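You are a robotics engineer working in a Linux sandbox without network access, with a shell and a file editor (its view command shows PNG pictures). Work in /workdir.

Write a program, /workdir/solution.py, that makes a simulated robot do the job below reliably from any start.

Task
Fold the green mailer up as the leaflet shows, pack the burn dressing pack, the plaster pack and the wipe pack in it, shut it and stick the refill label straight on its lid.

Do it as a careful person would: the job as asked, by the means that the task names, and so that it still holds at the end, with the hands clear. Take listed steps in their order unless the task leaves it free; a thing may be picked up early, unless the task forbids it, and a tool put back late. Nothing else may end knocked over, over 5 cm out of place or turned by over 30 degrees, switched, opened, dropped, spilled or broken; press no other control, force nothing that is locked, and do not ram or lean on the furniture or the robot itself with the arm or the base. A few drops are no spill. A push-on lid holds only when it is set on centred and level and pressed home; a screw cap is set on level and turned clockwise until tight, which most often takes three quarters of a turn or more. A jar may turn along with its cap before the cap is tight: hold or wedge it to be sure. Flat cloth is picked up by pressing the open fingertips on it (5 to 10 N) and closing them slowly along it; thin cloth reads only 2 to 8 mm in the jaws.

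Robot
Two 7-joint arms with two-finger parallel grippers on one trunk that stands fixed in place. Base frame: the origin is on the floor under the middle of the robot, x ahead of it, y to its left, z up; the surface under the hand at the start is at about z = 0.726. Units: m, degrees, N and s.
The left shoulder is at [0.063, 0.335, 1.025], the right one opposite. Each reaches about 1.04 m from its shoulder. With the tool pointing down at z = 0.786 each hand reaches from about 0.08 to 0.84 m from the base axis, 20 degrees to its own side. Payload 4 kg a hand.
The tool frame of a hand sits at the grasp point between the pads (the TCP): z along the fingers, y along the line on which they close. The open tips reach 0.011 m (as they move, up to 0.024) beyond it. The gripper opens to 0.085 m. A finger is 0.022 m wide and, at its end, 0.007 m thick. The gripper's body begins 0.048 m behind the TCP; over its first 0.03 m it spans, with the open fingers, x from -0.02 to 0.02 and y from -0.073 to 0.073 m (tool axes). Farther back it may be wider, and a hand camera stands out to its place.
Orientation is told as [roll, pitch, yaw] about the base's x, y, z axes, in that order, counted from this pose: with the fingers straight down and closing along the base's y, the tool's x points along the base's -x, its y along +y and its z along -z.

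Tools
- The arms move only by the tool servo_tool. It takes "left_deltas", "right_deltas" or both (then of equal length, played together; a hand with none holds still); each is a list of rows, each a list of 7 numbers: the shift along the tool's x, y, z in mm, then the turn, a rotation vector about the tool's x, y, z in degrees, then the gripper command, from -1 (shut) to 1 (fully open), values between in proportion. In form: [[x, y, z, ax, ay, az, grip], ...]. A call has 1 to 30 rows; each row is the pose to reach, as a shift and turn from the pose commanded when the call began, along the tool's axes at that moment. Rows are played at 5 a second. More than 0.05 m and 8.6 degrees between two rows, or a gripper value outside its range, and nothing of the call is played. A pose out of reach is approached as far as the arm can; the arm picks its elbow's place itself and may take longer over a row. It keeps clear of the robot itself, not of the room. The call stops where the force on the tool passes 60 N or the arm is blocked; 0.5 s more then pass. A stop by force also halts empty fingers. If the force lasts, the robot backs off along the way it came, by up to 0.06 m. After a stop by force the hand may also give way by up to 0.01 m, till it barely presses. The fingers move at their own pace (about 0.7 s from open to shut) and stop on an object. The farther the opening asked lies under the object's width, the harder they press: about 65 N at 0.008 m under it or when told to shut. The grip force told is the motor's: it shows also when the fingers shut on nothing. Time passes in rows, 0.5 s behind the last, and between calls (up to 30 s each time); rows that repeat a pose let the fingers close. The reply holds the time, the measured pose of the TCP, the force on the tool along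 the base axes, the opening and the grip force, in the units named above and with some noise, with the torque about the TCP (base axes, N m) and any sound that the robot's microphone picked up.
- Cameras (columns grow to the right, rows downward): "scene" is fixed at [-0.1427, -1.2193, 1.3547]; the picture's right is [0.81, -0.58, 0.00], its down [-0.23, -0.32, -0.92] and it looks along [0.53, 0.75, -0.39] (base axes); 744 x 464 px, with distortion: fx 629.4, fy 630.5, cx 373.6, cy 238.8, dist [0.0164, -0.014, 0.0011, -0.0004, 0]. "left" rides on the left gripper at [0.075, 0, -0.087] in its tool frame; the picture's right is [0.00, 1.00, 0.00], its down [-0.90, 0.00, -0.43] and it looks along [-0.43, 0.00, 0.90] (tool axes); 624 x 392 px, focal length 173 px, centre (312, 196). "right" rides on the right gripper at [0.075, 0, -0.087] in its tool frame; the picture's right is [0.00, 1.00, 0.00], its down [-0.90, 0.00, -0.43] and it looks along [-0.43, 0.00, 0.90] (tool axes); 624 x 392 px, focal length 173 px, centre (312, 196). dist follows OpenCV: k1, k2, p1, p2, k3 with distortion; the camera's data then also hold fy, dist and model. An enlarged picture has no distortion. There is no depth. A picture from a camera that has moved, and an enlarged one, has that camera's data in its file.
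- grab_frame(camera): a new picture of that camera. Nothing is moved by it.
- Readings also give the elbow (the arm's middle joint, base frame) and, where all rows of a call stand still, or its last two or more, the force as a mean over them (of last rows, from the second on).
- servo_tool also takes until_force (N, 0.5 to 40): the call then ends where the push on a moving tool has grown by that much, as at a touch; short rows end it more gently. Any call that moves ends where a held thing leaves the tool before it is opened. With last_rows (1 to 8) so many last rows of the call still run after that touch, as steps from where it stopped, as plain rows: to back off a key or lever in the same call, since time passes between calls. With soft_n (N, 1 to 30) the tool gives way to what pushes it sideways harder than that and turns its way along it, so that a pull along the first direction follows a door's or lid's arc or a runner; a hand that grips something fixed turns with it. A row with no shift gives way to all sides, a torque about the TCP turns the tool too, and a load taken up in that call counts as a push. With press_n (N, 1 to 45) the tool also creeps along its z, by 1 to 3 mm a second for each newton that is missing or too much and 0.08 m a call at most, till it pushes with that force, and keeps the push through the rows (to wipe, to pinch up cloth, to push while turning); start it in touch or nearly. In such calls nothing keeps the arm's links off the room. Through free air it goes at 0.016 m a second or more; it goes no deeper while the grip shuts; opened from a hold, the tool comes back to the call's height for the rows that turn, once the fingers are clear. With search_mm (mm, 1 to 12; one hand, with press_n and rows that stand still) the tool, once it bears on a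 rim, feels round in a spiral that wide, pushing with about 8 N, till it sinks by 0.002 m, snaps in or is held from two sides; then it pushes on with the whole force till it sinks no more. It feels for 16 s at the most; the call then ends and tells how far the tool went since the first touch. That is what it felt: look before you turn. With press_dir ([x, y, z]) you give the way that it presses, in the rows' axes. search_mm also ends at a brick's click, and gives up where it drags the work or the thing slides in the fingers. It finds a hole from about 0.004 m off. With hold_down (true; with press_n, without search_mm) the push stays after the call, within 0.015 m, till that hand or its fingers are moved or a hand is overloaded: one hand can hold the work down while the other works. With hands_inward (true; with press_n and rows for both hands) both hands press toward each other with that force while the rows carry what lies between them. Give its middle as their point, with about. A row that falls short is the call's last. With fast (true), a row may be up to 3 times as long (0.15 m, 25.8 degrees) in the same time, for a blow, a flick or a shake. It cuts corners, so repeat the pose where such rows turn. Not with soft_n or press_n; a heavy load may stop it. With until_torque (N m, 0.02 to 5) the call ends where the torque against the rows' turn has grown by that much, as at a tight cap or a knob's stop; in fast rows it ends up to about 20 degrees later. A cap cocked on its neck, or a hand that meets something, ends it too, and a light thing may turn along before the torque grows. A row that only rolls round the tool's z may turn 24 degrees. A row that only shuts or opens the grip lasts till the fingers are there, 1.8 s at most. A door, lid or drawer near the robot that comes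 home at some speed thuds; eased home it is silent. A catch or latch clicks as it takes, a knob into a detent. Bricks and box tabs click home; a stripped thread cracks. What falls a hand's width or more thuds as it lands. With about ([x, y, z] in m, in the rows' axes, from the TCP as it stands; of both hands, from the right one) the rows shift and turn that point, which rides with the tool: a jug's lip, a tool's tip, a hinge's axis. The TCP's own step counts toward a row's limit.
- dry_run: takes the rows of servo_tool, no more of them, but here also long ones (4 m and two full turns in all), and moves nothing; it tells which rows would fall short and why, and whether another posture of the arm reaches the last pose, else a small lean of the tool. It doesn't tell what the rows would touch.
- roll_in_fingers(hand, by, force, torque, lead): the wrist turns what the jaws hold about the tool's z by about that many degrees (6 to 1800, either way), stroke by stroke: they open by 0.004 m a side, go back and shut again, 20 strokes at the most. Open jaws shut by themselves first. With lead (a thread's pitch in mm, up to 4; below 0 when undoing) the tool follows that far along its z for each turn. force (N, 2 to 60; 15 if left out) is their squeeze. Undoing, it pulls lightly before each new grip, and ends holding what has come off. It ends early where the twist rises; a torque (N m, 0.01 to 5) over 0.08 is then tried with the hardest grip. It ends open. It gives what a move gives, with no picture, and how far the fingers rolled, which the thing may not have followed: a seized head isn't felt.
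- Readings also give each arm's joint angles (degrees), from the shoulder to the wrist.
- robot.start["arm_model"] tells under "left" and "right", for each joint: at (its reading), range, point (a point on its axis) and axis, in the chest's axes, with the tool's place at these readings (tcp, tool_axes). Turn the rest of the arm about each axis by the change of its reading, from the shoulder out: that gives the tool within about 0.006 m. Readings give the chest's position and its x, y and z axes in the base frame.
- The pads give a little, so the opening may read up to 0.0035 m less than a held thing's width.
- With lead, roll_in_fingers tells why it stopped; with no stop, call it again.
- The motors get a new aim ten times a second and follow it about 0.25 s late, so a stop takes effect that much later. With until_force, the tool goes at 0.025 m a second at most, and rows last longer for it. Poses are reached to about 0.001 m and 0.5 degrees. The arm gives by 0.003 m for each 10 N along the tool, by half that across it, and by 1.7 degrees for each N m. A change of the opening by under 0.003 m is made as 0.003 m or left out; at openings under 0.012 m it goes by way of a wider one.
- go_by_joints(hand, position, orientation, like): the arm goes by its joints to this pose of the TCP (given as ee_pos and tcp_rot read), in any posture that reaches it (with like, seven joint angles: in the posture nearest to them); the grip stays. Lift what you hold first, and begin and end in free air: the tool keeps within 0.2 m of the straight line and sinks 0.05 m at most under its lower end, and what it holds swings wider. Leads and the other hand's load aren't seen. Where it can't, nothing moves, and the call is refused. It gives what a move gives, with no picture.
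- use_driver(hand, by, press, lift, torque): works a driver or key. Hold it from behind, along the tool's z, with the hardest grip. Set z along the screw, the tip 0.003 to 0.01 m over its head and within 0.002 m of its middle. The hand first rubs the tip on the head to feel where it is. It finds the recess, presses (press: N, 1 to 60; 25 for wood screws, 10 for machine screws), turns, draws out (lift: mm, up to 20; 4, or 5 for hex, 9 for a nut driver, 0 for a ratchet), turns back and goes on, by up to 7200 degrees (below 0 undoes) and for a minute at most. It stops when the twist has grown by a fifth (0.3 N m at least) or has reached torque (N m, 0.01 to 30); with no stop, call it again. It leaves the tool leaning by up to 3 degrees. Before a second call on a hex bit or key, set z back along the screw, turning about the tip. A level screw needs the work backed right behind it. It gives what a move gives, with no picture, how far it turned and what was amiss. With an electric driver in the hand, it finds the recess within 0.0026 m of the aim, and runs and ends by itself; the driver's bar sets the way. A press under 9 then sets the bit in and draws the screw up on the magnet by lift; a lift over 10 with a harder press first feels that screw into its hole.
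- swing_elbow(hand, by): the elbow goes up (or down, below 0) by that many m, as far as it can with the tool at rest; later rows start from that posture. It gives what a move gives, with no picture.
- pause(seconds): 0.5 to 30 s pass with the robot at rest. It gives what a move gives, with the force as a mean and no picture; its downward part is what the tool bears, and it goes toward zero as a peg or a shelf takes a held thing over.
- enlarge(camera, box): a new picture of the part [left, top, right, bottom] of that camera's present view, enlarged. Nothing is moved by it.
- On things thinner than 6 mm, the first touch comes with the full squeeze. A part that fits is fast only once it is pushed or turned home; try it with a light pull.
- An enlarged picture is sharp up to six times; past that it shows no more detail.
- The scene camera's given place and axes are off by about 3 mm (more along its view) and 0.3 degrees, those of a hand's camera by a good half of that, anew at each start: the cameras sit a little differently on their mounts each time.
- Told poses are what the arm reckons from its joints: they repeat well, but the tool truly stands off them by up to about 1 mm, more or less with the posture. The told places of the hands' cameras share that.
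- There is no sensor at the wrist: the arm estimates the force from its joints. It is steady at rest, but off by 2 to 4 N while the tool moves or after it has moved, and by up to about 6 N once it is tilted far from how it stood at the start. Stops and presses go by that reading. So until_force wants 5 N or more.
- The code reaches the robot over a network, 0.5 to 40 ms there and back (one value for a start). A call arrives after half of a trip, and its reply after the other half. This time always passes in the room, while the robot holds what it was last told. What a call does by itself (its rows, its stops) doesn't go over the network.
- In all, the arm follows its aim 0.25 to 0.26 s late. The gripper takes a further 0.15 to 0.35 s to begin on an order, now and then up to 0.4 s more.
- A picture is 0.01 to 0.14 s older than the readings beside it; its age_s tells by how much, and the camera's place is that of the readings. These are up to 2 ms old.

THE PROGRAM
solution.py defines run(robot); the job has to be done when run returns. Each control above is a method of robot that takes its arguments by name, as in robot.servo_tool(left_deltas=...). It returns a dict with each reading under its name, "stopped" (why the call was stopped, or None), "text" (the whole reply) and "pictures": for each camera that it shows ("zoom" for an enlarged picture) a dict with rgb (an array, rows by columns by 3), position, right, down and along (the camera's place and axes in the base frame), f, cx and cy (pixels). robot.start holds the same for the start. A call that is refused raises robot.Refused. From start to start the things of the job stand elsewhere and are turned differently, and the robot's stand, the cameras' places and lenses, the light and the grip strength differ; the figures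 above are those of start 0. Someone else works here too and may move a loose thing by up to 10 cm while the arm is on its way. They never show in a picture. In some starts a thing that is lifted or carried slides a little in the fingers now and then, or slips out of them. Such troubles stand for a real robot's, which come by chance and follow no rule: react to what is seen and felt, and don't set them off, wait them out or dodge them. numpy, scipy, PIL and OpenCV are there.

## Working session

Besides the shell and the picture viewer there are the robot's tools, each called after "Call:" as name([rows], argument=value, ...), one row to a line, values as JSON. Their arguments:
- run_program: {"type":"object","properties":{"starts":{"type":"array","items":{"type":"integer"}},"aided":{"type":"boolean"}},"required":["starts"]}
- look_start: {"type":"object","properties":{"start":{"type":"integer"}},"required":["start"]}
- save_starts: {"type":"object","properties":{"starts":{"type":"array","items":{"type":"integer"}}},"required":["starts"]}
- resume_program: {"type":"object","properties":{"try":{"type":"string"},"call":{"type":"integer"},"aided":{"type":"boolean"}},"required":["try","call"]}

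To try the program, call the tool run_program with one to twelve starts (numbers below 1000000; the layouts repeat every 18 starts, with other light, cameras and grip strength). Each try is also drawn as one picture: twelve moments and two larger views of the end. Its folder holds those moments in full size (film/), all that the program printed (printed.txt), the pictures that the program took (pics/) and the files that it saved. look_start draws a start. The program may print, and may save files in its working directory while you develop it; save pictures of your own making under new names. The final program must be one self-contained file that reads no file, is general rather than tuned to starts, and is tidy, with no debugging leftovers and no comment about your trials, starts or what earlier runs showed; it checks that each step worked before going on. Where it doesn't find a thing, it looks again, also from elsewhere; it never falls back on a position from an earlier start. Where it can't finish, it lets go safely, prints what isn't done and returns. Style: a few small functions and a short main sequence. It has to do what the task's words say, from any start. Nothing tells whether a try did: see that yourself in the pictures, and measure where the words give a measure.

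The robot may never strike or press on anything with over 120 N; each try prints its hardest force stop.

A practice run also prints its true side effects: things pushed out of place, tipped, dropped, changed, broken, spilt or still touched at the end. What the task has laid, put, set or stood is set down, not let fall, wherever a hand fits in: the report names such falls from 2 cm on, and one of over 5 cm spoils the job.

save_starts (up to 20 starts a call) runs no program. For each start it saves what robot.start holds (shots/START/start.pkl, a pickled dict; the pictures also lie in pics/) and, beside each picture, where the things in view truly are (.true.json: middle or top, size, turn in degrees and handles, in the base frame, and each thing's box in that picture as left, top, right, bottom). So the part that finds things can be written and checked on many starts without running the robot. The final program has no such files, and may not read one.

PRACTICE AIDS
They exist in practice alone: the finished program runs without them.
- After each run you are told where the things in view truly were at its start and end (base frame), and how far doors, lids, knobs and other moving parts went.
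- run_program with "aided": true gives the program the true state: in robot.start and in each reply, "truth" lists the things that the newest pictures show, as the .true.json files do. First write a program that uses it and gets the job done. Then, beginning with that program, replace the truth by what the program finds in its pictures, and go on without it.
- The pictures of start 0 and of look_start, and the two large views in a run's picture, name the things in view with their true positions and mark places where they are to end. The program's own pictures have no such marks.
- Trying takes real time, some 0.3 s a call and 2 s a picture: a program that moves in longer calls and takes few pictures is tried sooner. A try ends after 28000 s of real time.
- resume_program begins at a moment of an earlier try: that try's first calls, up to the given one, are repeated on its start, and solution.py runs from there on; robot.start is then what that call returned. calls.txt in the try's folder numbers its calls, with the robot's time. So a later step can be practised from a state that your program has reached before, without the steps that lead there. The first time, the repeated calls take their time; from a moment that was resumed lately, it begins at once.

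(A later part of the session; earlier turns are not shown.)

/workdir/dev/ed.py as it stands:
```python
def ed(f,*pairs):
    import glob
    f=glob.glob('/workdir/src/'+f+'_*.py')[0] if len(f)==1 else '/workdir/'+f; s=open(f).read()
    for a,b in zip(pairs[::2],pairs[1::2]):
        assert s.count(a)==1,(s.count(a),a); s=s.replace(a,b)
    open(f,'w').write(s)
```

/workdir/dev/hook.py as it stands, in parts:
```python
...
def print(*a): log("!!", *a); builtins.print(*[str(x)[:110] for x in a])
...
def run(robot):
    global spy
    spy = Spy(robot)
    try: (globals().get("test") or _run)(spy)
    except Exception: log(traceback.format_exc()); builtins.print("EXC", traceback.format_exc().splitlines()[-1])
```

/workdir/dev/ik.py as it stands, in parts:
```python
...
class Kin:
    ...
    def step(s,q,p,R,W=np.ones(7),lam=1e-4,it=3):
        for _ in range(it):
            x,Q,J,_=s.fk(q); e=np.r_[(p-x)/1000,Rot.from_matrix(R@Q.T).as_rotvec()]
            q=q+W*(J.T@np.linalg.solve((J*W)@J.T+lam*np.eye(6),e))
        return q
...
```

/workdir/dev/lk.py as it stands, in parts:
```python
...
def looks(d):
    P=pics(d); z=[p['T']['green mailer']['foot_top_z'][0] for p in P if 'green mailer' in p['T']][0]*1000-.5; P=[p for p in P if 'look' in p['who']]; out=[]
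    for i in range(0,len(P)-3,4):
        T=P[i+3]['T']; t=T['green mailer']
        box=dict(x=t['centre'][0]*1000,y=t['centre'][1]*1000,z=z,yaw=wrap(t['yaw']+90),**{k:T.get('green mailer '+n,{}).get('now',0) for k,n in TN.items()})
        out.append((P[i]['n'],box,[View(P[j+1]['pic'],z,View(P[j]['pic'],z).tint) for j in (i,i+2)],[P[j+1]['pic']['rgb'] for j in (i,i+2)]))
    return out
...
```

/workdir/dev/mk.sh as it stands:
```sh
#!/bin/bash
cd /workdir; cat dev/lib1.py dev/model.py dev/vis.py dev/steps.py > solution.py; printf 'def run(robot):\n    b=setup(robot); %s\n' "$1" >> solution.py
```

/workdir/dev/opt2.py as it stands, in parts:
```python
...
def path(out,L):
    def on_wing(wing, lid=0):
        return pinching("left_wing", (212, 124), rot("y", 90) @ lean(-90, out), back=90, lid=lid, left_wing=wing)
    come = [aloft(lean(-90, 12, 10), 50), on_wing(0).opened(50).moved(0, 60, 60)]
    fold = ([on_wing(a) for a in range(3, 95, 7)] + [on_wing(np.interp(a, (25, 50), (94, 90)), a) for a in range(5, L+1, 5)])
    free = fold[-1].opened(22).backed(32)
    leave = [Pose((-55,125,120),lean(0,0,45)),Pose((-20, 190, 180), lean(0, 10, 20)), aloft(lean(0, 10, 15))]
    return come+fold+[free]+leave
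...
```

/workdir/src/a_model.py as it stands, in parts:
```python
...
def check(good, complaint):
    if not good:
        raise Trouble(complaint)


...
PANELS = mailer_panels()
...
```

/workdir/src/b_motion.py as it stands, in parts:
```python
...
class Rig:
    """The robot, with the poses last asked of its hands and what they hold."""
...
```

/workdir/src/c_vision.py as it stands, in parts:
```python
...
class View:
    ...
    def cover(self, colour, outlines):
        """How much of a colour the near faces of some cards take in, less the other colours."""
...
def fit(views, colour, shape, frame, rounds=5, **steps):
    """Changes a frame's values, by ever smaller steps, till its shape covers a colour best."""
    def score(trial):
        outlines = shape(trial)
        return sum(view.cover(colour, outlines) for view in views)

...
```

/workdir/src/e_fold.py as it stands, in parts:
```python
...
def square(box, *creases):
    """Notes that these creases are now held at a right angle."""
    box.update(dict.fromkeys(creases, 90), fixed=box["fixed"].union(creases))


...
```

```bash
cd /workdir && cat src/g_lid.py src/h_label.py src/z_main.py; cat dev/hook.py; cat mk.sh dev/res.py dev/lg.sh dev/last.sh dev/ed.py
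```

```text
# ---------------------------------------------------------------- shutting the lid

def fold_wings(rig, bench, box):
    """Both hands fold a wing each and tilt the lid till the wings are inside the side walls."""
    def on_wing(wing, lid=0):
        return pinching("left_wing", (212, 124), rot("y", 90) @ lean(-90, 12),
                        back=90, lid=lid, left_wing=wing)

    come = [Pose((30, 175, 300), lean(-90, 5, 8), 50), on_wing(0).opened(50).moved(0, 40, 70)]
    fold = ([on_wing(a) for a in range(3, 95, 7)]
            + [on_wing(np.interp(a, (25, 50), (94, 90)), a) for a in range(5, 51, 5)])
    free = fold[-1].opened(22).backed(32)
    leave = [Pose((-60, 105, 130), lean(0, 0, 40)), Pose((-35, 170, 170), lean(0, 0, 20)),
             Pose((-20, 180, 300), lean(0, 0, 15))]
    for side in HANDS:
        rig.prepare(box, side, come + fold + [free] + leave)
    rig.move(box, dict.fromkeys(HANDS, come))
    rig.pinch(box, dict.fromkeys(HANDS, on_wing(0)), 50, 35)
    rig.move(box, dict.fromkeys(HANDS, fold))
    rig.wait(8)
    rig.release(HANDS, 22, 32)
    rig.move(box, dict.fromkeys(HANDS, leave), step=20)
    square(box, "left_wing", "right_wing")
    look(rig, box, lid=28)
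    check(box["lid"] > 15, "the wings are not inside the walls")


def pin_box(rig, box):
    """The left hand presses on its side wall. Gives that hand's way back."""
    press = Pose((-25, 103, 72), lean(90, 25))
    way = [aloft(lean(0, 10, 15)), press.moved(0, 70, 110), press.moved(0, 3, 12)]
    press_down(rig, box, LEFT, way + [press], 22)
    return way[::-1]


def fold_tuck(rig, bench, box):
    """The right hand takes the tuck flap from the side and creases it."""
    def on_tuck(tuck):
        return pinching("tuck", (284, 64), rot("y", 90) @ lean(90, 90),
                        back=90, lid=box["lid"], tuck=tuck)

    if box.setdefault("tuck", 0) > 40:
        return
    fold = [on_tuck(a) for a in np.linspace(box["tuck"], 97, 12)]
    come = [aloft(fold[0].axes), fold[0].opened(46).backed(90)]
    ease = [on_tuck(a) for a in range(90, 50, -8)]
    leave = [ease[-1].backed(110), aloft(lean(45, 30, 10))]
    rig.prepare(box, RIGHT, come + fold + ease + leave)
    unpin = pin_box(rig, box)
    rig.move(box, {RIGHT: come})
    rig.pinch(box, {RIGHT: fold[0]}, 46, 35)
    rig.move(box, {RIGHT: fold}, turn=6)
    rig.wait(10)
    rig.move(box, {RIGHT: ease}, turn=6)
    rig.release([RIGHT], 28, 45)
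    rig.move(box, {RIGHT: leave, LEFT: unpin})
    look(rig, box, tuck=55)
    check(box["tuck"] > 40, "the tuck flap is not creased")


def shut_lid(rig, bench, box):
    """With one finger on the tuck flap and one on the lid, the right hand leads the flap in."""
    def by_pad(panel, u, gap, **creases):
        turn, shift = panel_frames(dict(back=90, **creases))[panel]
        middle = rot("y", -22) @ (gap / 2 if panel == "tuck" else -gap / 2, 0, 0)
        return Pose(turn @ (u, 10, -CARD / 2) + shift + middle, lean(90, 0, 22), gap)

    def astride(lid, tuck):
        down_flap = min((48 * heading(lid - 22)[0] - 2) / heading(tuck)[1], 45)
        return by_pad("tuck", 250 + down_flap, 48, lid=lid, tuck=tuck)

    stops = (box["lid"], box["tuck"] - 12), (45, 90), (50, 118), (62, 118), (69, 106)
    lead = [astride(*angles) for leg in zip(stops, stops[1:]) for angles in np.linspace(*leg, 6)[1:]]
    shut = [by_pad("lid", 206, 70, lid=lid) for lid in (70, 75, 80, 85, 90, 92)]
    press = [Pose((-45, 0, LID_HEIGHT + h), lean(90, 0, 10)) for h in (40, 10, -7, -7, -7, 20)]
    come = [aloft(lean(45, 10, 15), 48), lead[0].moved(0, 30, 80), lead[0].moved(0, 0, 25)]
    rig.prepare(box, RIGHT, come + lead + shut + press)
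    unpin = pin_box(rig, box)
    rig.move(box, {RIGHT: come})
    rig.move(box, {RIGHT: lead}, step=5)
    rig.move(box, {RIGHT: shut}, step=3)
    rig.move(box, {RIGHT: [shut[-1].moved(0, 0, 45)], LEFT: unpin})
    rig.move(box, {RIGHT: press}, step=6)
    rig.move(box, {RIGHT: [aloft(lean(0, 10, 15))]})
    look(rig, box, lid=90, tuck=90)
    check(box["lid"] > 86, "the lid is not shut")

# ---------------------------------------------------------------- the label

FEEDER_HEIGHT, LID_HEIGHT = 75, 73
LABEL_SPOT = (0, -20)


def see_label(view, z, allowed):
    """The label's frame, with u toward its green heading, or None."""
    band = find_printed([view], "green", 102, 24, z, allowed)
    if band:
        x, y, _ = to_world(band, (-34, 0, 0))
        return {**band, "x": x, "y": y}


def find_label(rig, bench, box):
    z = box["z"] + FEEDER_HEIGHT
    allowed = ~near(box, 90, 130) & (abs(bench.depth(GRID) - 200) < 220)
    for y, x in ((330, 520), (250, 600), (420, 480)):
        label = see_label(overview(rig, LEFT, y, x), z, allowed)
        if label:
            rig.follow({LEFT: [Pose(origin(label) + (-10, 0, 110), lean(0, 0, 15))]})
            label = see_label(snapshot(rig, LEFT), z, near(label, 70, 75))
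            rig.follow({LEFT: [rig.aim[LEFT].moved(0, 0, 200)]})
        if label:
            return label
    raise Trouble("the label is not to be seen")


# ---------------------------------------------------------------- the job

def side_steps(side):
    hand = HANDS[side]
    return [(f"fold the {hand} ears in", fold_ears, side),
            (f"raise the {hand} wall", raise_side, side),
            (f"roll the {hand} wall in", roll_side, side)]


STEPS = [("slide the blank to the table's edge", slide_blank),
         ("fold the front wall", fold_front), ("fold the back wall", fold_back),
         *side_steps(RIGHT), *side_steps(LEFT), ("set the box straight", centre_box),
         ("pack the burn dressing pack", put_in, 0), ("pack the plaster pack", put_in, 1),
         ("pack the wipe pack", put_in, 2), ("fold the lid's wings", fold_wings),
         ("shut the lid", shut_lid)]


def attempt(rig, bench, box, name, step, *arguments):
    """Does a step. After a mishap it lets go, looks how things stand and begins the step again."""
    for number in range(5):
        try:
            if number:
                look(rig, box, **{crease: box[crease] for crease in PANELS if crease in box})
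            return step(rig, bench, box, *arguments)
        except Trouble as trouble:
            print(f"Trying to {name}: {trouble}.")
            rig.let_go()
    raise Trouble("a step keeps failing")


def run(robot):
    rig, to_do = Rig(robot), list(STEPS)
    try:
        bench, box = survey(rig)
        while to_do:
            attempt(rig, bench, box, *to_do[0])
            to_do.pop(0)
    except Trouble as trouble:
        print(f"Stopped, as {trouble}. Not done:", ", ".join(name for name, *_ in to_do))



# ======== DEV HOOK
import inspect, pickle, time, traceback, builtins
_log = open("log.txt", "w")
def log(*a): _log.write(" ".join(str(x) for x in a) + "\n"); _log.flush()
def _short(n):
    n = n.replace("green mailer ", "")
    return {"front wall": "F", "back wall": "B", "lid": "lid", "tuck flap": "tuck"}.get(n, "".join(w[0] for w in n.split()))
def _i(a): return str(np.round(a).astype(int).tolist()).replace(" ", "")
class Spy:
    def __init__(s, robot):
        s.r, s.start, s.Refused, s.n, s.T, s.scene, s.pics = robot, robot.start, robot.Refused, 0, {}, None, []
        s.take(robot.start)
    def take(s, r):
        s.live = {t["name"]: t for t in r.get("truth", [])}; s.T.update(s.live)
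        if "scene" in r.get("pictures", {}): s.scene = r["pictures"]["scene"]
    def frame(s, name="green mailer"):
        t = s.T[name]; return dict(x=t["centre"][0] * 1000, y=t["centre"][1] * 1000, z=t["foot_top_z"][0] * 1000, yaw=wrap(t["yaw"] + 90))
    def __getattr__(s, name):
        def f(**kw):
            st = [x for x in inspect.stack(0)[1:] if x.function not in ("call", "play", "follow", "move", "wait", "<dictcomp>", "<listcomp>")]
            who = "/".join(f"{x.function}" for x in st[1::-1]) + f":{st[0].lineno}"
            s.n += 1
            try: r = getattr(s.r, name)(**kw)
            except s.Refused as e: log(s.n, who, "REFUSED", e); raise
            s.take(r)
            if name in ("grab_frame", "enlarge"):
                if kw["camera"] != "scene":
                    p = dict(list(r["pictures"].values())[0]); p["rgb"] = cv2.imencode(".png", p["rgb"])[1]
                    pickle.dump(dict(n=s.n, who=[x.function for x in st[:5]], name=name, cam=kw["camera"], pic=p, T=dict(s.T), live=list(s.live)), open("pics.pkl", "ab"))
                return r
            o = f"{s.n} {who} t{r['time']:.0f}"
            if "z0" not in s.__dict__ and "green mailer" in s.T: s.z0 = s.frame()["z"]
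            B = dict(s.frame(), z=s.z0) if "green mailer" in s.T else dict(x=0, y=0, z=0, yaw=0)
            for h in ("left", "right"):
                if h + "_deltas" in kw or kw.get("hand") == h:
                    R = rot("xyz", r[h + "_tcp_rot"]) @ DOWN; g = r[h + "_finger_gap"] * 1000
                    o += f" {h[0].upper()}{_i(to_frame(B, vec(*r[h + '_ee_pos']) * 1000 + R[:, 2] * overreach(g)))}F{_i(r[h + '_force'])}g{g:.1f}/{r[h + '_grasp_force']:.0f}"
                    if name == "go_by_joints" or "out of reach" in r["text"]: o += " q" + _i(r[h + "_joint angles"])
            if "green mailer" in s.live: o += f" box{_i([B['x'], B['y'], B['yaw'], s.T['green mailer']['tilt']])}"
            now = {n: round(t["now"]) for n, t in s.T.items() if "now" in t}; old = s.__dict__.get("now", {}); s.now = now
            o += " " + " ".join(f"{_short(n)}={v}" for n, v in sorted(now.items()) if v != old.get(n, 0))
            for n, t in s.live.items():
                if n.endswith(("pack", "label", "feeder", "tray")):
                    k = _i([*vec(*t["centre"]) * 1000, t["yaw"], t["tilt"]])
                    if s.__dict__.setdefault("seen", {}).setdefault(n, k) != k: o += f" {n.split()[-2 + (not n.endswith('pack'))]}{k}"; s.seen[n] = k
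            extra = [l for l in r["text"].split("\n") if not l.startswith(("stops so far", "time", "left_", "right_", "chest", "left joints", "right joints"))]
            log(o, *([">>", " ".join(extra)[:200]] if extra and name == "servo_tool" or r["stopped"] else []))
            return r
        return f
    def refresh(s):
        for c in ("left", "right", "scene"): s.n += 1; s.take(s.r.grab_frame(camera=c))
    def snap(s, P, k=3.0):
        if s.scene is None: s.refresh()
        c = s.scene; d = vec(*P) / 1000 - c["position"]; z = d @ c["along"]; u, v = c["cx"] + c["f"] * (d @ c["right"]) / z, c["cy"] + c["f"] * (d @ c["down"]) / z
        Hh, W = c["rgb"].shape[:2]; w, h = W / k / 2, Hh / k / 2; u = min(max(u, w), W - w); v = min(max(v, h), Hh - h)
        s.n += 1; s.take(s.r.enlarge(camera="scene", box=[int(round(x)) for x in (u - w, v - h, u + w, v + h)]))
_look = look
TN = dict(front="front wall", back="back wall", lid="lid", tuck="tuck flap", **{f"{h}_{a}": f"{h} {b}" for h in ("left", "right") for a, b in (("front_ear", "front ear"), ("back_ear", "back ear"), ("outer", "outer wall"), ("top", "wall top"), ("inner", "inner wall"), ("wing", "lid wing"))})
def truebox(): return dict(spy.frame(), z=spy.frame()["z"] - .5, **{k: spy.T.get("green mailer " + n, {}).get("now", 0) for k, n in TN.items()})
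def look(rig, box, **creases):
    t0 = time.process_time(); _look(rig, box, **creases)
    if not spy.T: return log("  LOOK", _i([box["x"], box["y"], box["yaw"]]), " ".join(f"{k}={box[k]:.0f}" for k in creases))
    t = truebox()
    log("  LOOK err", np.round([wrap(box[k] - t[k]) for k in ("x", "y", "z", "yaw")], 1).tolist(), " ".join(f"{k}={box[k]:.0f}/{t[k]:.0f}" for k in creases), f"{time.process_time() - t0:.0f}s")
def _wrap(name, step):
    def f(rig, bench, box, *a):
        log("==", name, "after call", spy.n); pickle.dump((name, spy.n, bench.__dict__, dict(box), rig.table_z), open("state.pkl", "ab")); return step(rig, bench, box, *a)
    return f
STEPS = [(n, _wrap(n, f), *a) for n, f, *a in STEPS]
def print(*a): log("!!", *a); builtins.print(*[str(x)[:110] for x in a])
_run = globals().get("run")
def run(robot):
    global spy
    spy = Spy(robot)
    try: (globals().get("test") or _run)(spy)
    except Exception: log(traceback.format_exc()); builtins.print("EXC", traceback.format_exc().splitlines()[-1])
#!/bin/bash
# mk.sh            -> clean solution ; mk.sh dev [test.py] -> with hook
cd /workdir; cat src/[a-z]_*.py | python3 -c "import sys; print(sys.stdin.read().rstrip())" > solution.py
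[ "$1" = dev ] && cat dev/hook.py $2 >> solution.py
python3 -m py_compile solution.py && rm -rf __pycache__; wc -l solution.py
"""res.py RUN 'step name part' -> writes dev/x1.py that resumes at that step; prints the call number"""
import sys,pickle,glob
d=sorted(glob.glob(f'/workdir/runs/{int(sys.argv[1]):03d}_*'))[int(sys.argv[3]) if len(sys.argv)>3 else 0]; f=open(d+'/state.pkl','rb')
while 1:
    s=pickle.load(f)
    if sys.argv[2] in s[0]: break
pickle.dump(s,open('/workdir/dev/state.pkl','wb'))
import base64,zlib
open('/workdir/dev/x1.py','w').write(f'''
import base64, zlib
_S = pickle.loads(zlib.decompress(base64.b64decode({base64.b64encode(zlib.compress(pickle.dumps(s)))!r})))
def survey(rig):
    spy.n = _S[1]; bench = Bench.__new__(Bench); bench.__dict__.update(_S[2]); rig.table_z = _S[4]; rig.width[LEFT] = bench.left_end
    return bench, dict(_S[3])
STEPS = STEPS[[x[0] for x in STEPS].index(_S[0]):]
''')
print(d.split('/')[-1],s[0],'call',s[1])
#!/bin/bash
# lg.sh RUN 'from' 'to' : part of a log without routine lines
d=$(ls -d /workdir/runs/$(printf %03d $1)_* | head -1)
sed -n "/${2:-==}/,/${3:-ZZZ}/p" $d/log.txt | grep -v 'hold_front\|leave_front\|/approach.*\] $\|overview' | sed 's/^\([0-9]*\) [a-z_]*\//\1 /; s/g0.0\/[0-9]*//g' | cut -c1-${W:-170}
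#!/bin/bash
# prints the latest run's output and makes a montage of its zoom pictures
d=$(ls -d /workdir/runs/*/ | sort -V | tail -1); echo $d; [ "$1" != "q" ] && cut -c1-260 $d/log.txt
python3 - $d <<'P'
import sys,glob
from PIL import Image
import numpy as np
f=sorted(glob.glob(sys.argv[1]+'pics/*zoom.png'))[-12:]
if f:
    c=2 if len(f)<=4 else 3; W,H=(620,387) if c==2 else (500,312)
    im=Image.new('RGB',(W*min(c,len(f)),H*((len(f)+c-1)//c)))
    for i,x in enumerate(f): im.paste(Image.open(x).resize((W,H)),((i%c)*W,(i//c)*H))
    a=np.asarray(im)/255.; Image.fromarray((a**0.7*255).astype('uint8')).save('/workdir/dev/m.png')
P
tail -1 $d/calls.txt
def ed(f,*pairs):
    import glob
    f=glob.glob('/workdir/src/'+f+'_*.py')[0] if len(f)==1 else '/workdir/'+f; s=open(f).read()
    for a,b in zip(pairs[::2],pairs[1::2]):
        assert s.count(a)==1,(s.count(a),a); s=s.replace(a,b)
    open(f,'w').write(s)
```

```bash
cd /workdir && cat dev/t2.py dev/lk.py dev/pk.py; ls runs | tail -5; nproc; dev/lg.sh 48 'roll the right' | head -70
```

```text
import sys,time; sys.path.insert(0,'/workdir/dev')
from lk import *
from scipy import optimize
L=looks(run(48))[3:8]+looks(run(47))[3:8]
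def nm(views,f,steps):
    names=list(steps); sc=vec(*steps.values()); x0=vec(*[f[k] for k in names])
    def cost(x):
        o=mailer_outlines({**f,**dict(zip(names,x0+x*sc))}); return -sum(v.cover('green',o) for v in views)
    r=optimize.minimize(cost,0*x0,method='Nelder-Mead',options=dict(initial_simplex=np.r_[[0*x0],np.eye(len(x0))],xatol=.03,fatol=1e9,maxfev=400))
    return {**f,**dict(zip(names,x0+r.x*sc))}
for sig,N in ((0,0),(0,1),(3,0),(6,0)):
    rng=np.random.default_rng(0); E=[]; t=time.time()
    for n,box,views,rgb in L:
        for v in views:
            v.__dict__.setdefault('g0',v.scores['green']); v.scores['green']=cv2.GaussianBlur(v.g0,(0,0),sig) if sig else v.g0
        for k in range(3):
            f=dict(box); 
            for c,s in dict(x=10,y=5,yaw=3,front=8,back=8).items(): f[c]+=rng.normal()*s
            f=fit(views,'green',mailer_outlines,f,2); f=fit(views,'green',mailer_outlines,f,6,front=32,back=32)
            if N: f=nm(views,f,dict(x=5,y=3,yaw=1.5,front=5,back=3))
            E.append([f[c]-box[c] for c in('x','y','yaw','front','back')])
    E=np.array(E); print(sig,N,np.sqrt((E**2).mean(0)).round(1),abs(E).max(0).round(1),round(time.time()-t))
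import sys; sys.path.insert(0,'/workdir/dev')
from pk import *
src=open('/workdir/solution.py').read().split('# ======== DEV HOOK')[0]; _run=run; exec(compile(src,'solution.py','exec')); run=_run
TN = dict(front="front wall", back="back wall", lid="lid", tuck="tuck flap", **{f"{h}_{a}": f"{h} {b}" for h in ("left", "right") for a, b in (("front_ear", "front ear"), ("back_ear", "back ear"), ("outer", "outer wall"), ("top", "wall top"), ("inner", "inner wall"), ("wing", "lid wing"))})
def looks(d):
    P=pics(d); z=[p['T']['green mailer']['foot_top_z'][0] for p in P if 'green mailer' in p['T']][0]*1000-.5; P=[p for p in P if 'look' in p['who']]; out=[]
    for i in range(0,len(P)-3,4):
        T=P[i+3]['T']; t=T['green mailer']
        box=dict(x=t['centre'][0]*1000,y=t['centre'][1]*1000,z=z,yaw=wrap(t['yaw']+90),**{k:T.get('green mailer '+n,{}).get('now',0) for k,n in TN.items()})
        out.append((P[i]['n'],box,[View(P[j+1]['pic'],z,View(P[j]['pic'],z).tint) for j in (i,i+2)],[P[j+1]['pic']['rgb'] for j in (i,i+2)]))
    return out
def draw(view,rgb,outs,score=None):
    im=np.ascontiguousarray(rgb.copy()) if score is None else np.dstack([(view.scores[score]*100+120).astype('u1')]*3).copy()
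    for o in outs: cv2.polylines(im,[(view.project(o)*16).round().astype('i4')],True,(255,0,0),1,cv2.LINE_AA,4)
    return im
import pickle,cv2,glob,numpy as np
def pics(d):
    f=open(d+'/pics.pkl','rb'); out=[]
    try:
        while 1:
            p=pickle.load(f); p['pic']['rgb']=cv2.imdecode(p['pic']['rgb'],1); out.append(p)
    except EOFError: pass
    return out
def sheet(ims,cols=2,w=500,h=314,g=0.8):
    ims=[cv2.resize(np.ascontiguousarray(i),(w,h),interpolation=cv2.INTER_AREA) for i in ims]; ims+=[0*ims[0]]*(-len(ims)%cols)
    a=np.vstack([np.hstack(ims[i:i+cols]) for i in range(0,len(ims),cols)]); cv2.imwrite('/workdir/dev/m.png',(255*(a[...,::-1]/255.)**g).astype('u1'))
def film(d): return [cv2.imread(x)[...,::-1] for x in sorted(glob.glob(d+'/film/*'))]
def run(n): return sorted(glob.glob(f'/workdir/runs/{n:03d}_*'))[0]
044_start12
045_start12
046_start12
047_start12
048_start6
2
== roll the right wall in after call 111
118 stand_back_wall:882 t288 R[164,-60,194]F[0,0,2] box[601,2,0,0] 
119 stand_back_wall:883 t292 R[75,-60,203]F[0,0,1] box[601,1,0,0] B=89 lid=2
120 stand_back_wall:884 t294 R[-19,-230,310]F[2,1,1] box[601,1,0,0] B=81 lid=1
121 approach:351 t300 R[-19,-230,310]F[2,0,-1] q[-29,26,-18,92,-44,64,28] box[601,1,0,0] B=79
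122 roll_side:910 t303 R[-12,-229,67]F[1,0,2]g30.0/0 box[601,1,0,0] B=78 row=47
123 roll_side:911 t309 R[-12,-78,55]F[0,-2,6]g62.4/2 box[601,3,0,0] B=79 rbe=100 rfe=100 riw=29 row=91 rwt=69
124 roll_side:911 t314 R[-11,-95,15]F[0,2,2]g9.2/9 box[601,1,0,0] B=82 rbe=90 rfe=90 riw=119 row=90 rwt=60
125 roll_side:912 t317 R[-9,-97,90]F[-1,0,2] box[601,2,0,0] low=1 lid=0 rbe=88 riw=66 row=52 rwt=36
126 roll_side:913 t320 R[-9,-97,90]F[0,0,0] box[601,2,0,0] rbe=87 row=50 rwt=37
127 roll_side:914 t323 R[-19,-231,310]F[1,0,1] box[601,2,0,0] B=81 low=0
!! Trying to roll the right wall in: the side wall's tabs did not click home.
  LOOK err [-9.5, 0.1, 0.2, -0.3] front=90/80 back=78/81 right_front_ear=177/90 right_back_ear=78/87 right_outer=48/50 right_inner=189/64 2s
== roll the right wall in after call 134
140 approach:351 t346 R[-21,-230,310]F[1,0,2] q[-4,26,15,85,-48,79,125] box[593,1,0,0] B=78
141 stand_back_wall:882 t348 R[135,-60,194]F[1,0,2] box[593,1,0,0] 
142 stand_back_wall:883 t352 R[74,-60,203]F[0,0,1] box[593,1,0,0] B=89 lid=2
143 stand_back_wall:884 t354 R[-21,-231,310]F[2,0,0] box[592,1,0,0] B=81 lid=1
145 roll_side:910 t362 R[-12,-229,66]F[0,0,1]g30.0/0 box[592,1,0,0] 
146 roll_side:911 t370 R[-13,-77,52]F[2,-2,2]g59.5/1 box[593,2,0,0] B=80 rbe=89 riw=67 row=89 rwt=37
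147 roll_side:911 t375 R[-13,-95,15]F[1,1,2]g9.2/12 box[593,1,0,0] B=82 rbe=90 riw=119 row=90 rwt=61
148 roll_side:912 t378 R[-11,-96,90]F[-1,0,1] box[593,1,0,0] lid=0 rbe=88 riw=68 row=51 rwt=36
149 roll_side:913 t382 R[-11,-96,90]F[0,0,0] box[593,1,0,0] rbe=86 row=50
150 roll_side:914 t384 R[-22,-230,310]F[2,0,0] box[593,1,0,0] B=79
!! Trying to roll the right wall in: the side wall's tabs did not click home.
  LOOK err [-3.9, 0.3, 0.2, -0.7] front=85/80 back=78/79 right_front_ear=86/90 right_back_ear=83/86 right_outer=48/50 right_inner=131/68 2s
== roll the right wall in after call 157
164 stand_back_wall:882 t408 R[137,-59,194]F[2,-1,1] box[589,1,-1,0] 
165 stand_back_wall:883 t411 R[75,-59,202]F[1,0,0] box[589,1,-1,0] B=89 lid=2 rlw=-1
166 stand_back_wall:884 t414 R[-19,-231,309]F[1,2,1] box[589,1,-1,0] B=82 lid=1
167 approach:351 t419 R[-19,-230,309]F[1,1,1] q[-26,23,-13,96,-47,64,30] box[589,1,-1,0] B=81
168 roll_side:910 t422 R[-11,-229,66]F[2,0,1]g30.0/0 box[589,1,-1,0] 
169 roll_side:911 t429 R[-13,-77,51]F[1,-3,1]g59.5/1 box[589,3,0,0] B=80 rbe=89 riw=69 row=87 rwt=36
170 roll_side:911 t434 R[-13,-95,15]F[-1,0,4]g9.2/16 box[589,1,0,0] B=82 rbe=90 riw=120 row=90 rwt=60
171 roll_side:912 t437 R[-9,-96,90]F[0,1,-1] box[589,1,-1,0] lid=0 rbe=88 riw=70 row=51 rwt=36
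172 roll_side:913 t441 R[-10,-96,90]F[0,1,0] box[589,1,-1,0] rbe=87 row=50
173 roll_side:914 t443 R[-19,-230,310]F[1,0,1] box[589,1,-1,0] B=80
!! Trying to roll the right wall in: the side wall's tabs did not click home.
  LOOK err [-5.9, -0.2, 0.2, -0.2] front=87/80 back=78/80 right_front_ear=86/90 right_back_ear=91/87 right_outer=48/50 right_inner=203/70 2s
== roll the right wall in after call 180
186 approach:351 t464 R[-20,-230,310]F[2,1,1] q[-2,25,18,89,-50,79,126] box[582,1,-1,0] B=77
187 stand_back_wall:882 t467 R[137,-60,195]F[2,0,2] box[582,1,-1,0] 
188 stand_back_wall:883 t470 R[75,-61,203]F[1,1,1] box[583,1,-1,0] B=89 lid=2
189 stand_back_wall:884 t472 R[-22,-230,309]F[1,1,0] box[583,1,-1,0] B=81 lid=1
190 approach:351 t478 R[-21,-230,309]F[1,0,1] q[-27,22,-14,98,-48,64,31] box[583,1,-1,0] B=79
191 roll_side:910 t481 R[-13,-229,67]F[1,-1,0]g30.0/0 box[583,1,-1,0] 
192 roll_side:911 t488 R[-12,-77,52]F[0,-2,1]g60.0/1 box[583,2,-1,0] B=78 rbe=89 row=86 rwt=36
193 roll_side:911 t492 R[-12,-91,18]F[1,4,5]g17.3/19 box[583,0,-1,0] B=80 rbe=90 riw=118 row=90 rwt=53
194 roll_side:912 t496 R[-10,-96,90]F[0,0,0] box[583,1,-1,0] low=1 lid=0 rbe=88 riw=70 row=52 rwt=36
195 roll_side:913 t500 R[-11,-96,90]F[1,1,0] box[583,1,-1,0] rbe=87 row=50
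196 roll_side:914 t502 R[-21,-229,310]F[1,0,0] box[583,1,-1,0] 
!! Trying to roll the right wall in: the side wall's tabs did not click home.
  LOOK err [-5.9, -1.0, 0.2, -0.4] front=87/80 back=78/80 right_front_ear=51/90 right_back_ear=96/87 right_outer=48/50 right_inner=198/70 1s
== roll the right wall in after call 203
209 approach:351 t522 R[-22,-231,310]F[1,0,0] q[-2,24,19,90,-49,78,127] box[577,1,-1,0] B=77
210 stand_back_wall:882 t525 R[137,-63,194]F[2,1,2] box[577,1,-1,0] 
211 stand_back_wall:883 t528 R[74,-61,203]F[-1,0,1] box[577,1,-1,0] B=89 lid=2
212 stand_back_wall:884 t530 R[-22,-231,310]F[2,-1,1] box[577,1,-1,0] B=81 lid=1
213 approach:351 t536 R[-21,-231,310]F[1,0,1] q[-22,21,-7,99,-50,65,33] box[577,1,-1,0] B=79
214 roll_side:910 t539 R[-13,-230,67]F[2,0,1]g30.0/0 box[577,1,-1,0] 
215 roll_side:911 t545 R[-12,-77,52]F[1,-2,1]g61.6/1 box[577,1,-1,0] B=78 rbe=88 row=86
216 roll_side:911 t550 R[-11,-92,18]F[0,3,5]g16.3/20 box[576,0,-1,0] B=79 rbe=90 riw=119 row=90 rwt=53
217 roll_side:912 t553 R[-11,-96,89]F[0,0,1] box[577,0,-1,0] low=1 rbe=88 riw=70 row=52 rwt=36
218 roll_side:913 t556 R[-10,-96,90]F[1,0,-1] box[577,1,-1,0] lid=0 rbe=87 row=49
219 roll_side:914 t559 R[-22,-230,310]F[2,0,0] box[577,1,-1,0] B=80
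!! Trying to roll the right wall in: the side wall's tabs did not click home.
!! Stopped, as a step keeps failing. Not done: roll the right wall in, fold the left ears in, raise the left wall, roll the left wall in, set the box straight, pack the b
```

View /workdir/start0/pics/000_scene.png

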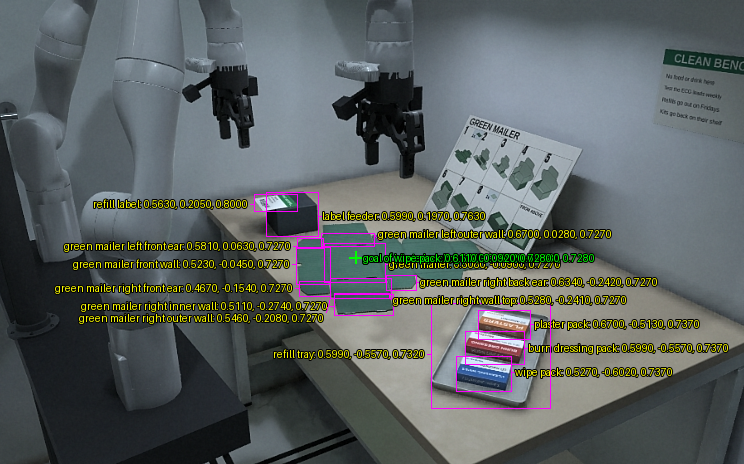

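View /workdir/dev/leaf.png

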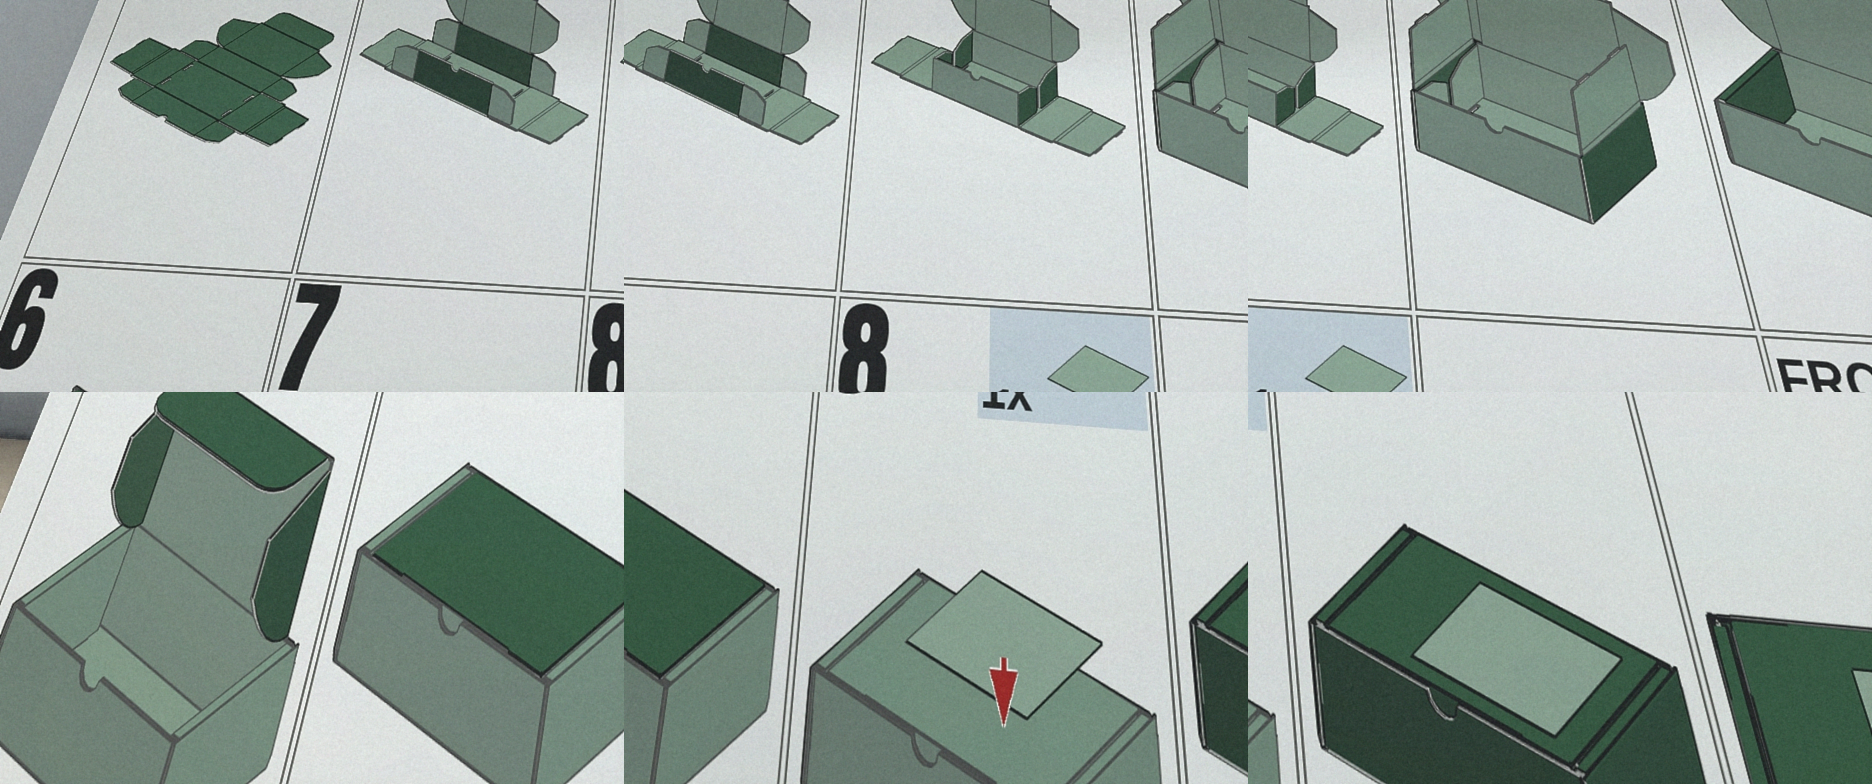

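```bash
cd /workdir
python3 - <<'E'
import sys; sys.path.insert(0,'dev')
from ed import ed
ed('a','from scipy import ndimage','from scipy import ndimage, optimize')
ed('c','''    def score(trial):
        outlines = shape(trial)
        return sum(view.cover(colour, outlines) for view in views)

    steps, best = {"x": 6, "y": 6, "yaw": 3, **steps}, score(frame)
    for scale in 0.5 ** np.arange(rounds):
        before = None
        while frame != before:
            before = frame
            for name, sign in itertools.product(steps, (scale, -scale)):
                trial = {**frame, name: frame[name] + sign * steps[name]}
                if (value := score(trial)) > best:
                    frame, best = trial, value
    return {**frame, "cover": best}
''','''    def changed(counts):
        return {**frame, **{name: frame[name] + n * steps[name] for name, n in zip(steps, counts)}}

    def misfit(counts):
        trial = changed(counts)
        outlines, likely = shape(trial), all(-10 <= trial.get(name, 0) <= 115 for name in PANELS)
        return -sum(view.cover(colour, outlines) for view in views) if likely else 1e12

    steps = {"x": 6, "y": 6, "yaw": 3, **steps}
    counts, ways = np.zeros(len(steps)), np.eye(len(steps))
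    best = misfit(counts)
    for scale in (1, 0.5, 0.25):
        before = None
        while best != before:
            before = best
            for way in np.r_[ways, -ways] * scale:
                if (value := misfit(counts + way)) < best:
                    counts, best = counts + way, value
    found = optimize.minimize(misfit, counts, method="Nelder-Mead", options=dict(
        initial_simplex=np.r_[[counts], counts + ways / 2], xatol=0.02, fatol=np.inf, maxfev=polish))
    return {**changed(found.x), "cover": -found.fun}
''','def fit(views, colour, shape, frame, rounds=5, **steps):','def fit(views, colour, shape, frame, polish=600, **steps):',
'''{crease: 32 for crease in PANELS if crease in box and crease not in box["fixed"]}''','''{crease: 20 for crease in PANELS if crease in box and crease not in box["fixed"]}''',
'''        rough = match(box, 2), match(box, 3, x=0, y=0, yaw=0, **loose)
        box.update(max((match(frame, 6, **loose) for frame in rough), key=lambda f: f["cover"]))
''','''        rough = match(box, 30), match(box, 30, x=0, y=0, yaw=0, **loose)
        box.update(max((match(frame, **loose) for frame in rough), key=lambda f: f["cover"]))
''')
E
./mk.sh
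cat > dev/t3.py <<'E'
import sys,time; sys.path.insert(0,'/workdir/dev')
from lk import *
L=looks(run(48))[2:8]+looks(run(47))[2:12]
rng=np.random.default_rng(0); E=[]; t=time.time()
for n,box,views,rgb in L:
    loose={k:20 for k in PANELS if abs(box.get(k,0))>8 and 'top' not in k}
    if box['right_inner']>90 and box['right_top']>70: loose={k:20 for k in loose if 'left' in k}
    if box['left_inner']>90 and box['left_top']>70: loose={}
    for k in range(2):
        f=dict(box)
        for c,s in dict(x=10,y=5,yaw=3,**{k:8 for k in loose}).items(): f[c]=f[c]+rng.normal()*s
        for c in loose: f[c]=min(f[c],114)
        match = functools.partial(fit, views, "green", mailer_outlines)
        rough = match(f, 30), match(f, 30, x=0, y=0, yaw=0, **loose)
        f=max((match(frame, **loose) for frame in rough), key=lambda f: f["cover"])
        print(n,' '.join(f'{c[:1]+c[-7:][:1] if len(c)>5 else c}={f[c]-box[c]:.1f}' for c in('x','y','yaw',*loose)))
print(time.time()-t)
E
python3 dev/t3.py
```

```text
1167 solution.py
24 x=3.4 y=-0.3 yaw=0.5
24 x=3.4 y=-0.2 yaw=0.5
38 x=-0.6 y=-0.9 yaw=0.2 front=7.3
38 x=-0.7 y=-1.2 yaw=0.2 front=7.4
63 x=2.1 y=-0.5 yaw=0.5 front=1.3 back=0.4
63 x=2.0 y=-0.6 yaw=0.6 front=1.7 back=0.4
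84 x=0.5 y=-2.1 yaw=0.0 front=2.0 back=-0.5 ro=25.6 ra=4.6
84 x=0.5 y=-2.3 yaw=0.1 front=2.0 back=-0.4 ro=11.4 ra=7.6
108 x=1.7 y=0.4 yaw=-0.2 front=0.5 back=0.4 ro=-46.0 ra=0.2 rt=-1.3
108 x=0.5 y=-0.1 yaw=-0.0 front=2.1 back=0.0 ro=20.8 ra=5.4 rt=-0.9
131 x=-0.1 y=0.5 yaw=-0.3 front=2.1 back=0.1 ro=-49.1 ra=-38.4 rt=-1.4 rt=36.3
131 x=-0.3 y=0.1 yaw=-0.4 front=2.8 back=-0.1 ro=-33.1 ra=-6.8 rt=-1.5 rt=45.8
25 x=-0.0 y=-0.2 yaw=-0.7
25 x=-0.1 y=-0.2 yaw=-0.7
39 x=0.8 y=-1.5 yaw=-0.3 front=0.7
39 x=0.5 y=-1.4 yaw=-0.3 front=0.7
64 x=0.9 y=0.1 yaw=0.2 front=1.4 back=0.3
64 x=0.9 y=0.2 yaw=0.2 front=1.3 back=0.4
85 x=2.7 y=-1.5 yaw=-0.1 front=0.2 back=0.6 la=4.9 ro=10.2 ra=6.4
85 x=1.9 y=-1.2 yaw=-0.2 front=0.7 back=0.1 la=5.2 ro=-46.9 ra=7.0
109 x=1.0 y=-1.2 yaw=-0.6 front=1.3 back=0.1 la=4.0 ro=-0.8 ra=7.6 rt=0.3
109 x=2.5 y=-2.3 yaw=-0.4 front=-0.6 back=0.8 la=4.3 ro=-44.7 ra=7.7 rt=0.7
131 x=1.7 y=-1.3 yaw=0.3 front=1.7 back=0.4 la=4.3 ro=-1.5 ra=-1.3 rt=1.5 rt=22.9
131 x=3.4 y=2.1 yaw=1.1 front=3.1 back=2.6 la=-2.9 ro=-15.2 ra=-0.9 rt=-6.4 rt=8.6
135 x=-2.9 y=0.4 yaw=-2.5 front=-4.1 back=-0.1 la=-11.9 ro=2.4 ra=-0.8 rt=-9.5 rt=-19.2
135 x=5.1 y=-1.5 yaw=-1.6 front=-1.9 back=14.5 la=-0.4 ro=0.7 ra=-11.9 rt=13.2 rt=7.3
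157 x=0.6 y=0.6 yaw=-0.6 la=3.9
157 x=0.5 y=-0.1 yaw=-0.5 la=3.8
178 x=-0.1 y=1.5 yaw=0.1 lo=-40.4 la=17.7
178 x=-0.1 y=1.4 yaw=0.2 lo=-40.3 la=14.5
202 x=-0.1 y=1.3 yaw=0.4 lo=-30.7 la=11.8 lt=-0.3
202 x=0.1 y=1.7 yaw=0.2 lo=-16.0 la=19.9 lt=-0.1
36.13218951225281
```

```bash
cd /workdir && python3 - <<'E'
import sys; sys.path.insert(0,'dev')
from ed import ed
ed('e','''    check(all(box[ear] > 50 for ear in ears), "an ear still stands out")
''','''    check(all(box[ear] > 25 for ear in ears), "an ear still stands out")
    square(box, *ears)
''','''        (150, 36, 66, 64), (125, 37, 66, 64), (101, 37, 62, 64), (100, 36, 45, 64),
        (100, 35, 35, 60), (100, 32, 25, 52), (100, 28, 18, 45), (100, 22, 12, 40),
        (100, 17, 5, 36), (100, 15, 0, 32), (100, 15, 0, 22), (100, 15, 0, 10),
        *[(98.5, 15, 0, 7)] * 6)]''','''        (150, 36, 66, 64), (125, 37, 66, 64), (101, 37, 62, 64), (101, 37, 62, 54),
        (101, 37, 62, 44), *[(101, 37, 62, 32)] * 8, (100, 36, 45, 40),
        (100, 35, 35, 44), (100, 32, 25, 44), (100, 28, 18, 42), (100, 22, 12, 40),
        (100, 17, 5, 36), (100, 15, 0, 32), (100, 15, 0, 22), (100, 15, 0, 16),
        *[(100, 15, 0, 10)] * 6)]''')
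E
python3 dev/res.py 48 'roll the right'
cat >> dev/x1.py <<'E'
STEPS = STEPS[:1]
_move = Rig.move
def _slow(self, frame, paths, **o):
    if o.get("step") == 7:
        (side, path), = paths.items()
        for k, g in itertools.groupby(path, key=lambda p: (*p.tip, p.gap)): _move(self, frame, {side: list(g)}, **o)
    else: _move(self, frame, paths, **o)
Rig.move = _slow
def attempt(rig, bench, box, name, step, *a): return step(rig, bench, box, *a)
E
cp dev/x1.py dev/x2.py; ./mk.sh dev dev/x2.py
```

```text
048_start6 roll the right wall in call 111
1263 solution.py
```

Call:
resume_program(try="048_start6", call=111, aided=true)

```text
start 6: the program ran to its end; ended at 342 s after 38 calls; force stops 0; side effects: none; picture: runs/049_start6/film.png
truly, at the start (base frame, m): green mailer middle [0.567, 0.004, 0.727], turned -95.0 degrees; burn dressing pack middle [0.612, -0.397, 0.738], turned -113.0 degrees; green mailer inside top [0.571, 0.003, 0.729], turned -95.0 degrees; plaster pack middle [0.536, -0.365, 0.738], turned -115.0 degrees; wipe pack middle [0.691, -0.429, 0.738], turned -111.0 degrees; refill label middle [0.54, 0.365, 0.801], turned -94.0 degrees; green mailer front wall middle [0.471, 0.012, 0.727], turned to 0.0 degrees (shut 90.0, open 0.0); green mailer left front ear middle [0.483, 0.134, 0.727], turned to -0.0 degrees (shut 90.0, open 0.0); green mailer left outer wall middle [0.578, 0.136, 0.727], turned to 0.0 degrees (shut 90.0, open 0.0); refill tray middle [0.612, -0.397, 0.733], turned -113.0 degrees; green mailer right front ear middle [0.461, -0.11, 0.727], turned to -0.0 degrees (shut 90.0, open 0.0); green mailer left wall top middle [0.582, 0.174, 0.727], turned to 0.0 degrees (shut 90.0, open 0.0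); green mailer right inner wall middle [0.548, -0.204, 0.727], turned to 0.0 degrees (shut 90.0, open 0.0); green mailer left inner wall middle [0.585, 0.211, 0.727], turned to 0.0 degrees (shut 90.0, open 0.0); green mailer right outer wall middle [0.555, -0.129, 0.727], turned to 0.0 degrees (shut 90.0, open 0.0); green mailer right wall top middle [0.551, -0.167, 0.727], turned to 0.0 degrees (shut 90.0, open 0.0)
truly, at the end (base frame, m): green mailer middle [0.602, 0.001, 0.727], turned -90.0 degrees; burn dressing pack middle [0.612, -0.397, 0.738], turned -113.0 degrees; green mailer inside top [0.606, 0.001, 0.729], turned -90.0 degrees; plaster pack middle [0.536, -0.365, 0.738], turned -115.0 degrees; wipe pack middle [0.691, -0.429, 0.738], turned -111.0 degrees; refill label middle [0.54, 0.365, 0.801], turned -94.0 degrees; green mailer right lid wing middle [0.668, -0.112, 0.857], turned to 0.1 degrees (shut 90.0, open 0.0); green mailer left lid wing middle [0.667, 0.114, 0.857], turned to 1.2 degrees (shut 90.0, open 0.0); green mailer tuck flap middle [0.67, 0.001, 0.947], turned to -0.0 degrees (shut 90.0, open 0.0); green mailer right wall top middle [0.602, -0.094, 0.797], turned to 80.4 degrees (shut 90.0, open 0.0); label feeder middle [0.577, 0.362, 0.763], turned -94.0 degrees; green mailer left front ear middle [0.54, 0.123, 0.761], turned to -0.0 degrees (shut 90.0, open 0.0); green mailer lid middle [0.668, 0.001, 0.856], turned to 0.8 degrees (shut 90.0, open 0.0); green mailer right outer wall middle [0.602, -0.097, 0.762], turned to 89.7 degrees (shut 90.0, open 0.0); green mailer right front ear middle [0.569, -0.094, 0.761], turned to 89.6 degrees (shut 90.0, open 0.0); green mailer right inner wall middle [0.602, -0.09, 0.764],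 turned to 98.9 degrees (shut 90.0, open 0.0)
truly, parts that move: green mailer front wall turns from 90 (shut) to 0 (open) degrees: 0 at the start, 0 to 134.1 on the way, 90 at the end; green mailer left front ear turns from 90 (shut) to 0 (open) degrees: -0 at the start, -0.1 to -0 on the way, -0 at the end; green mailer left outer wall turns from 90 (shut) to 0 (open) degrees: 0 at the start, 0 to 2.2 on the way, 0.2 at the end; green mailer right front ear turns from 90 (shut) to 0 (open) degrees: -0 at the start, -1.4 to 171.7 on the way, 89.6 at the end; green mailer left wall top turns from 90 (shut) to 0 (open) degrees: 0 at the start, 0 to 5.5 on the way, 1.1 at the end; green mailer right inner wall turns from 90 (shut) to 0 (open) degrees: 0 at the start, 0 to 102.3 on the way, 98.9 at the end; green mailer left inner wall turns from 90 (shut) to 0 (open) degrees: 0 at the start, 0 to 4.9 on the way, 1.2 at the end; green mailer right outer wall turns from 90 (shut) to 0 (open) degrees: 0 at the start, -0.4 to 90.6 on the way, 89.7 at the end
```

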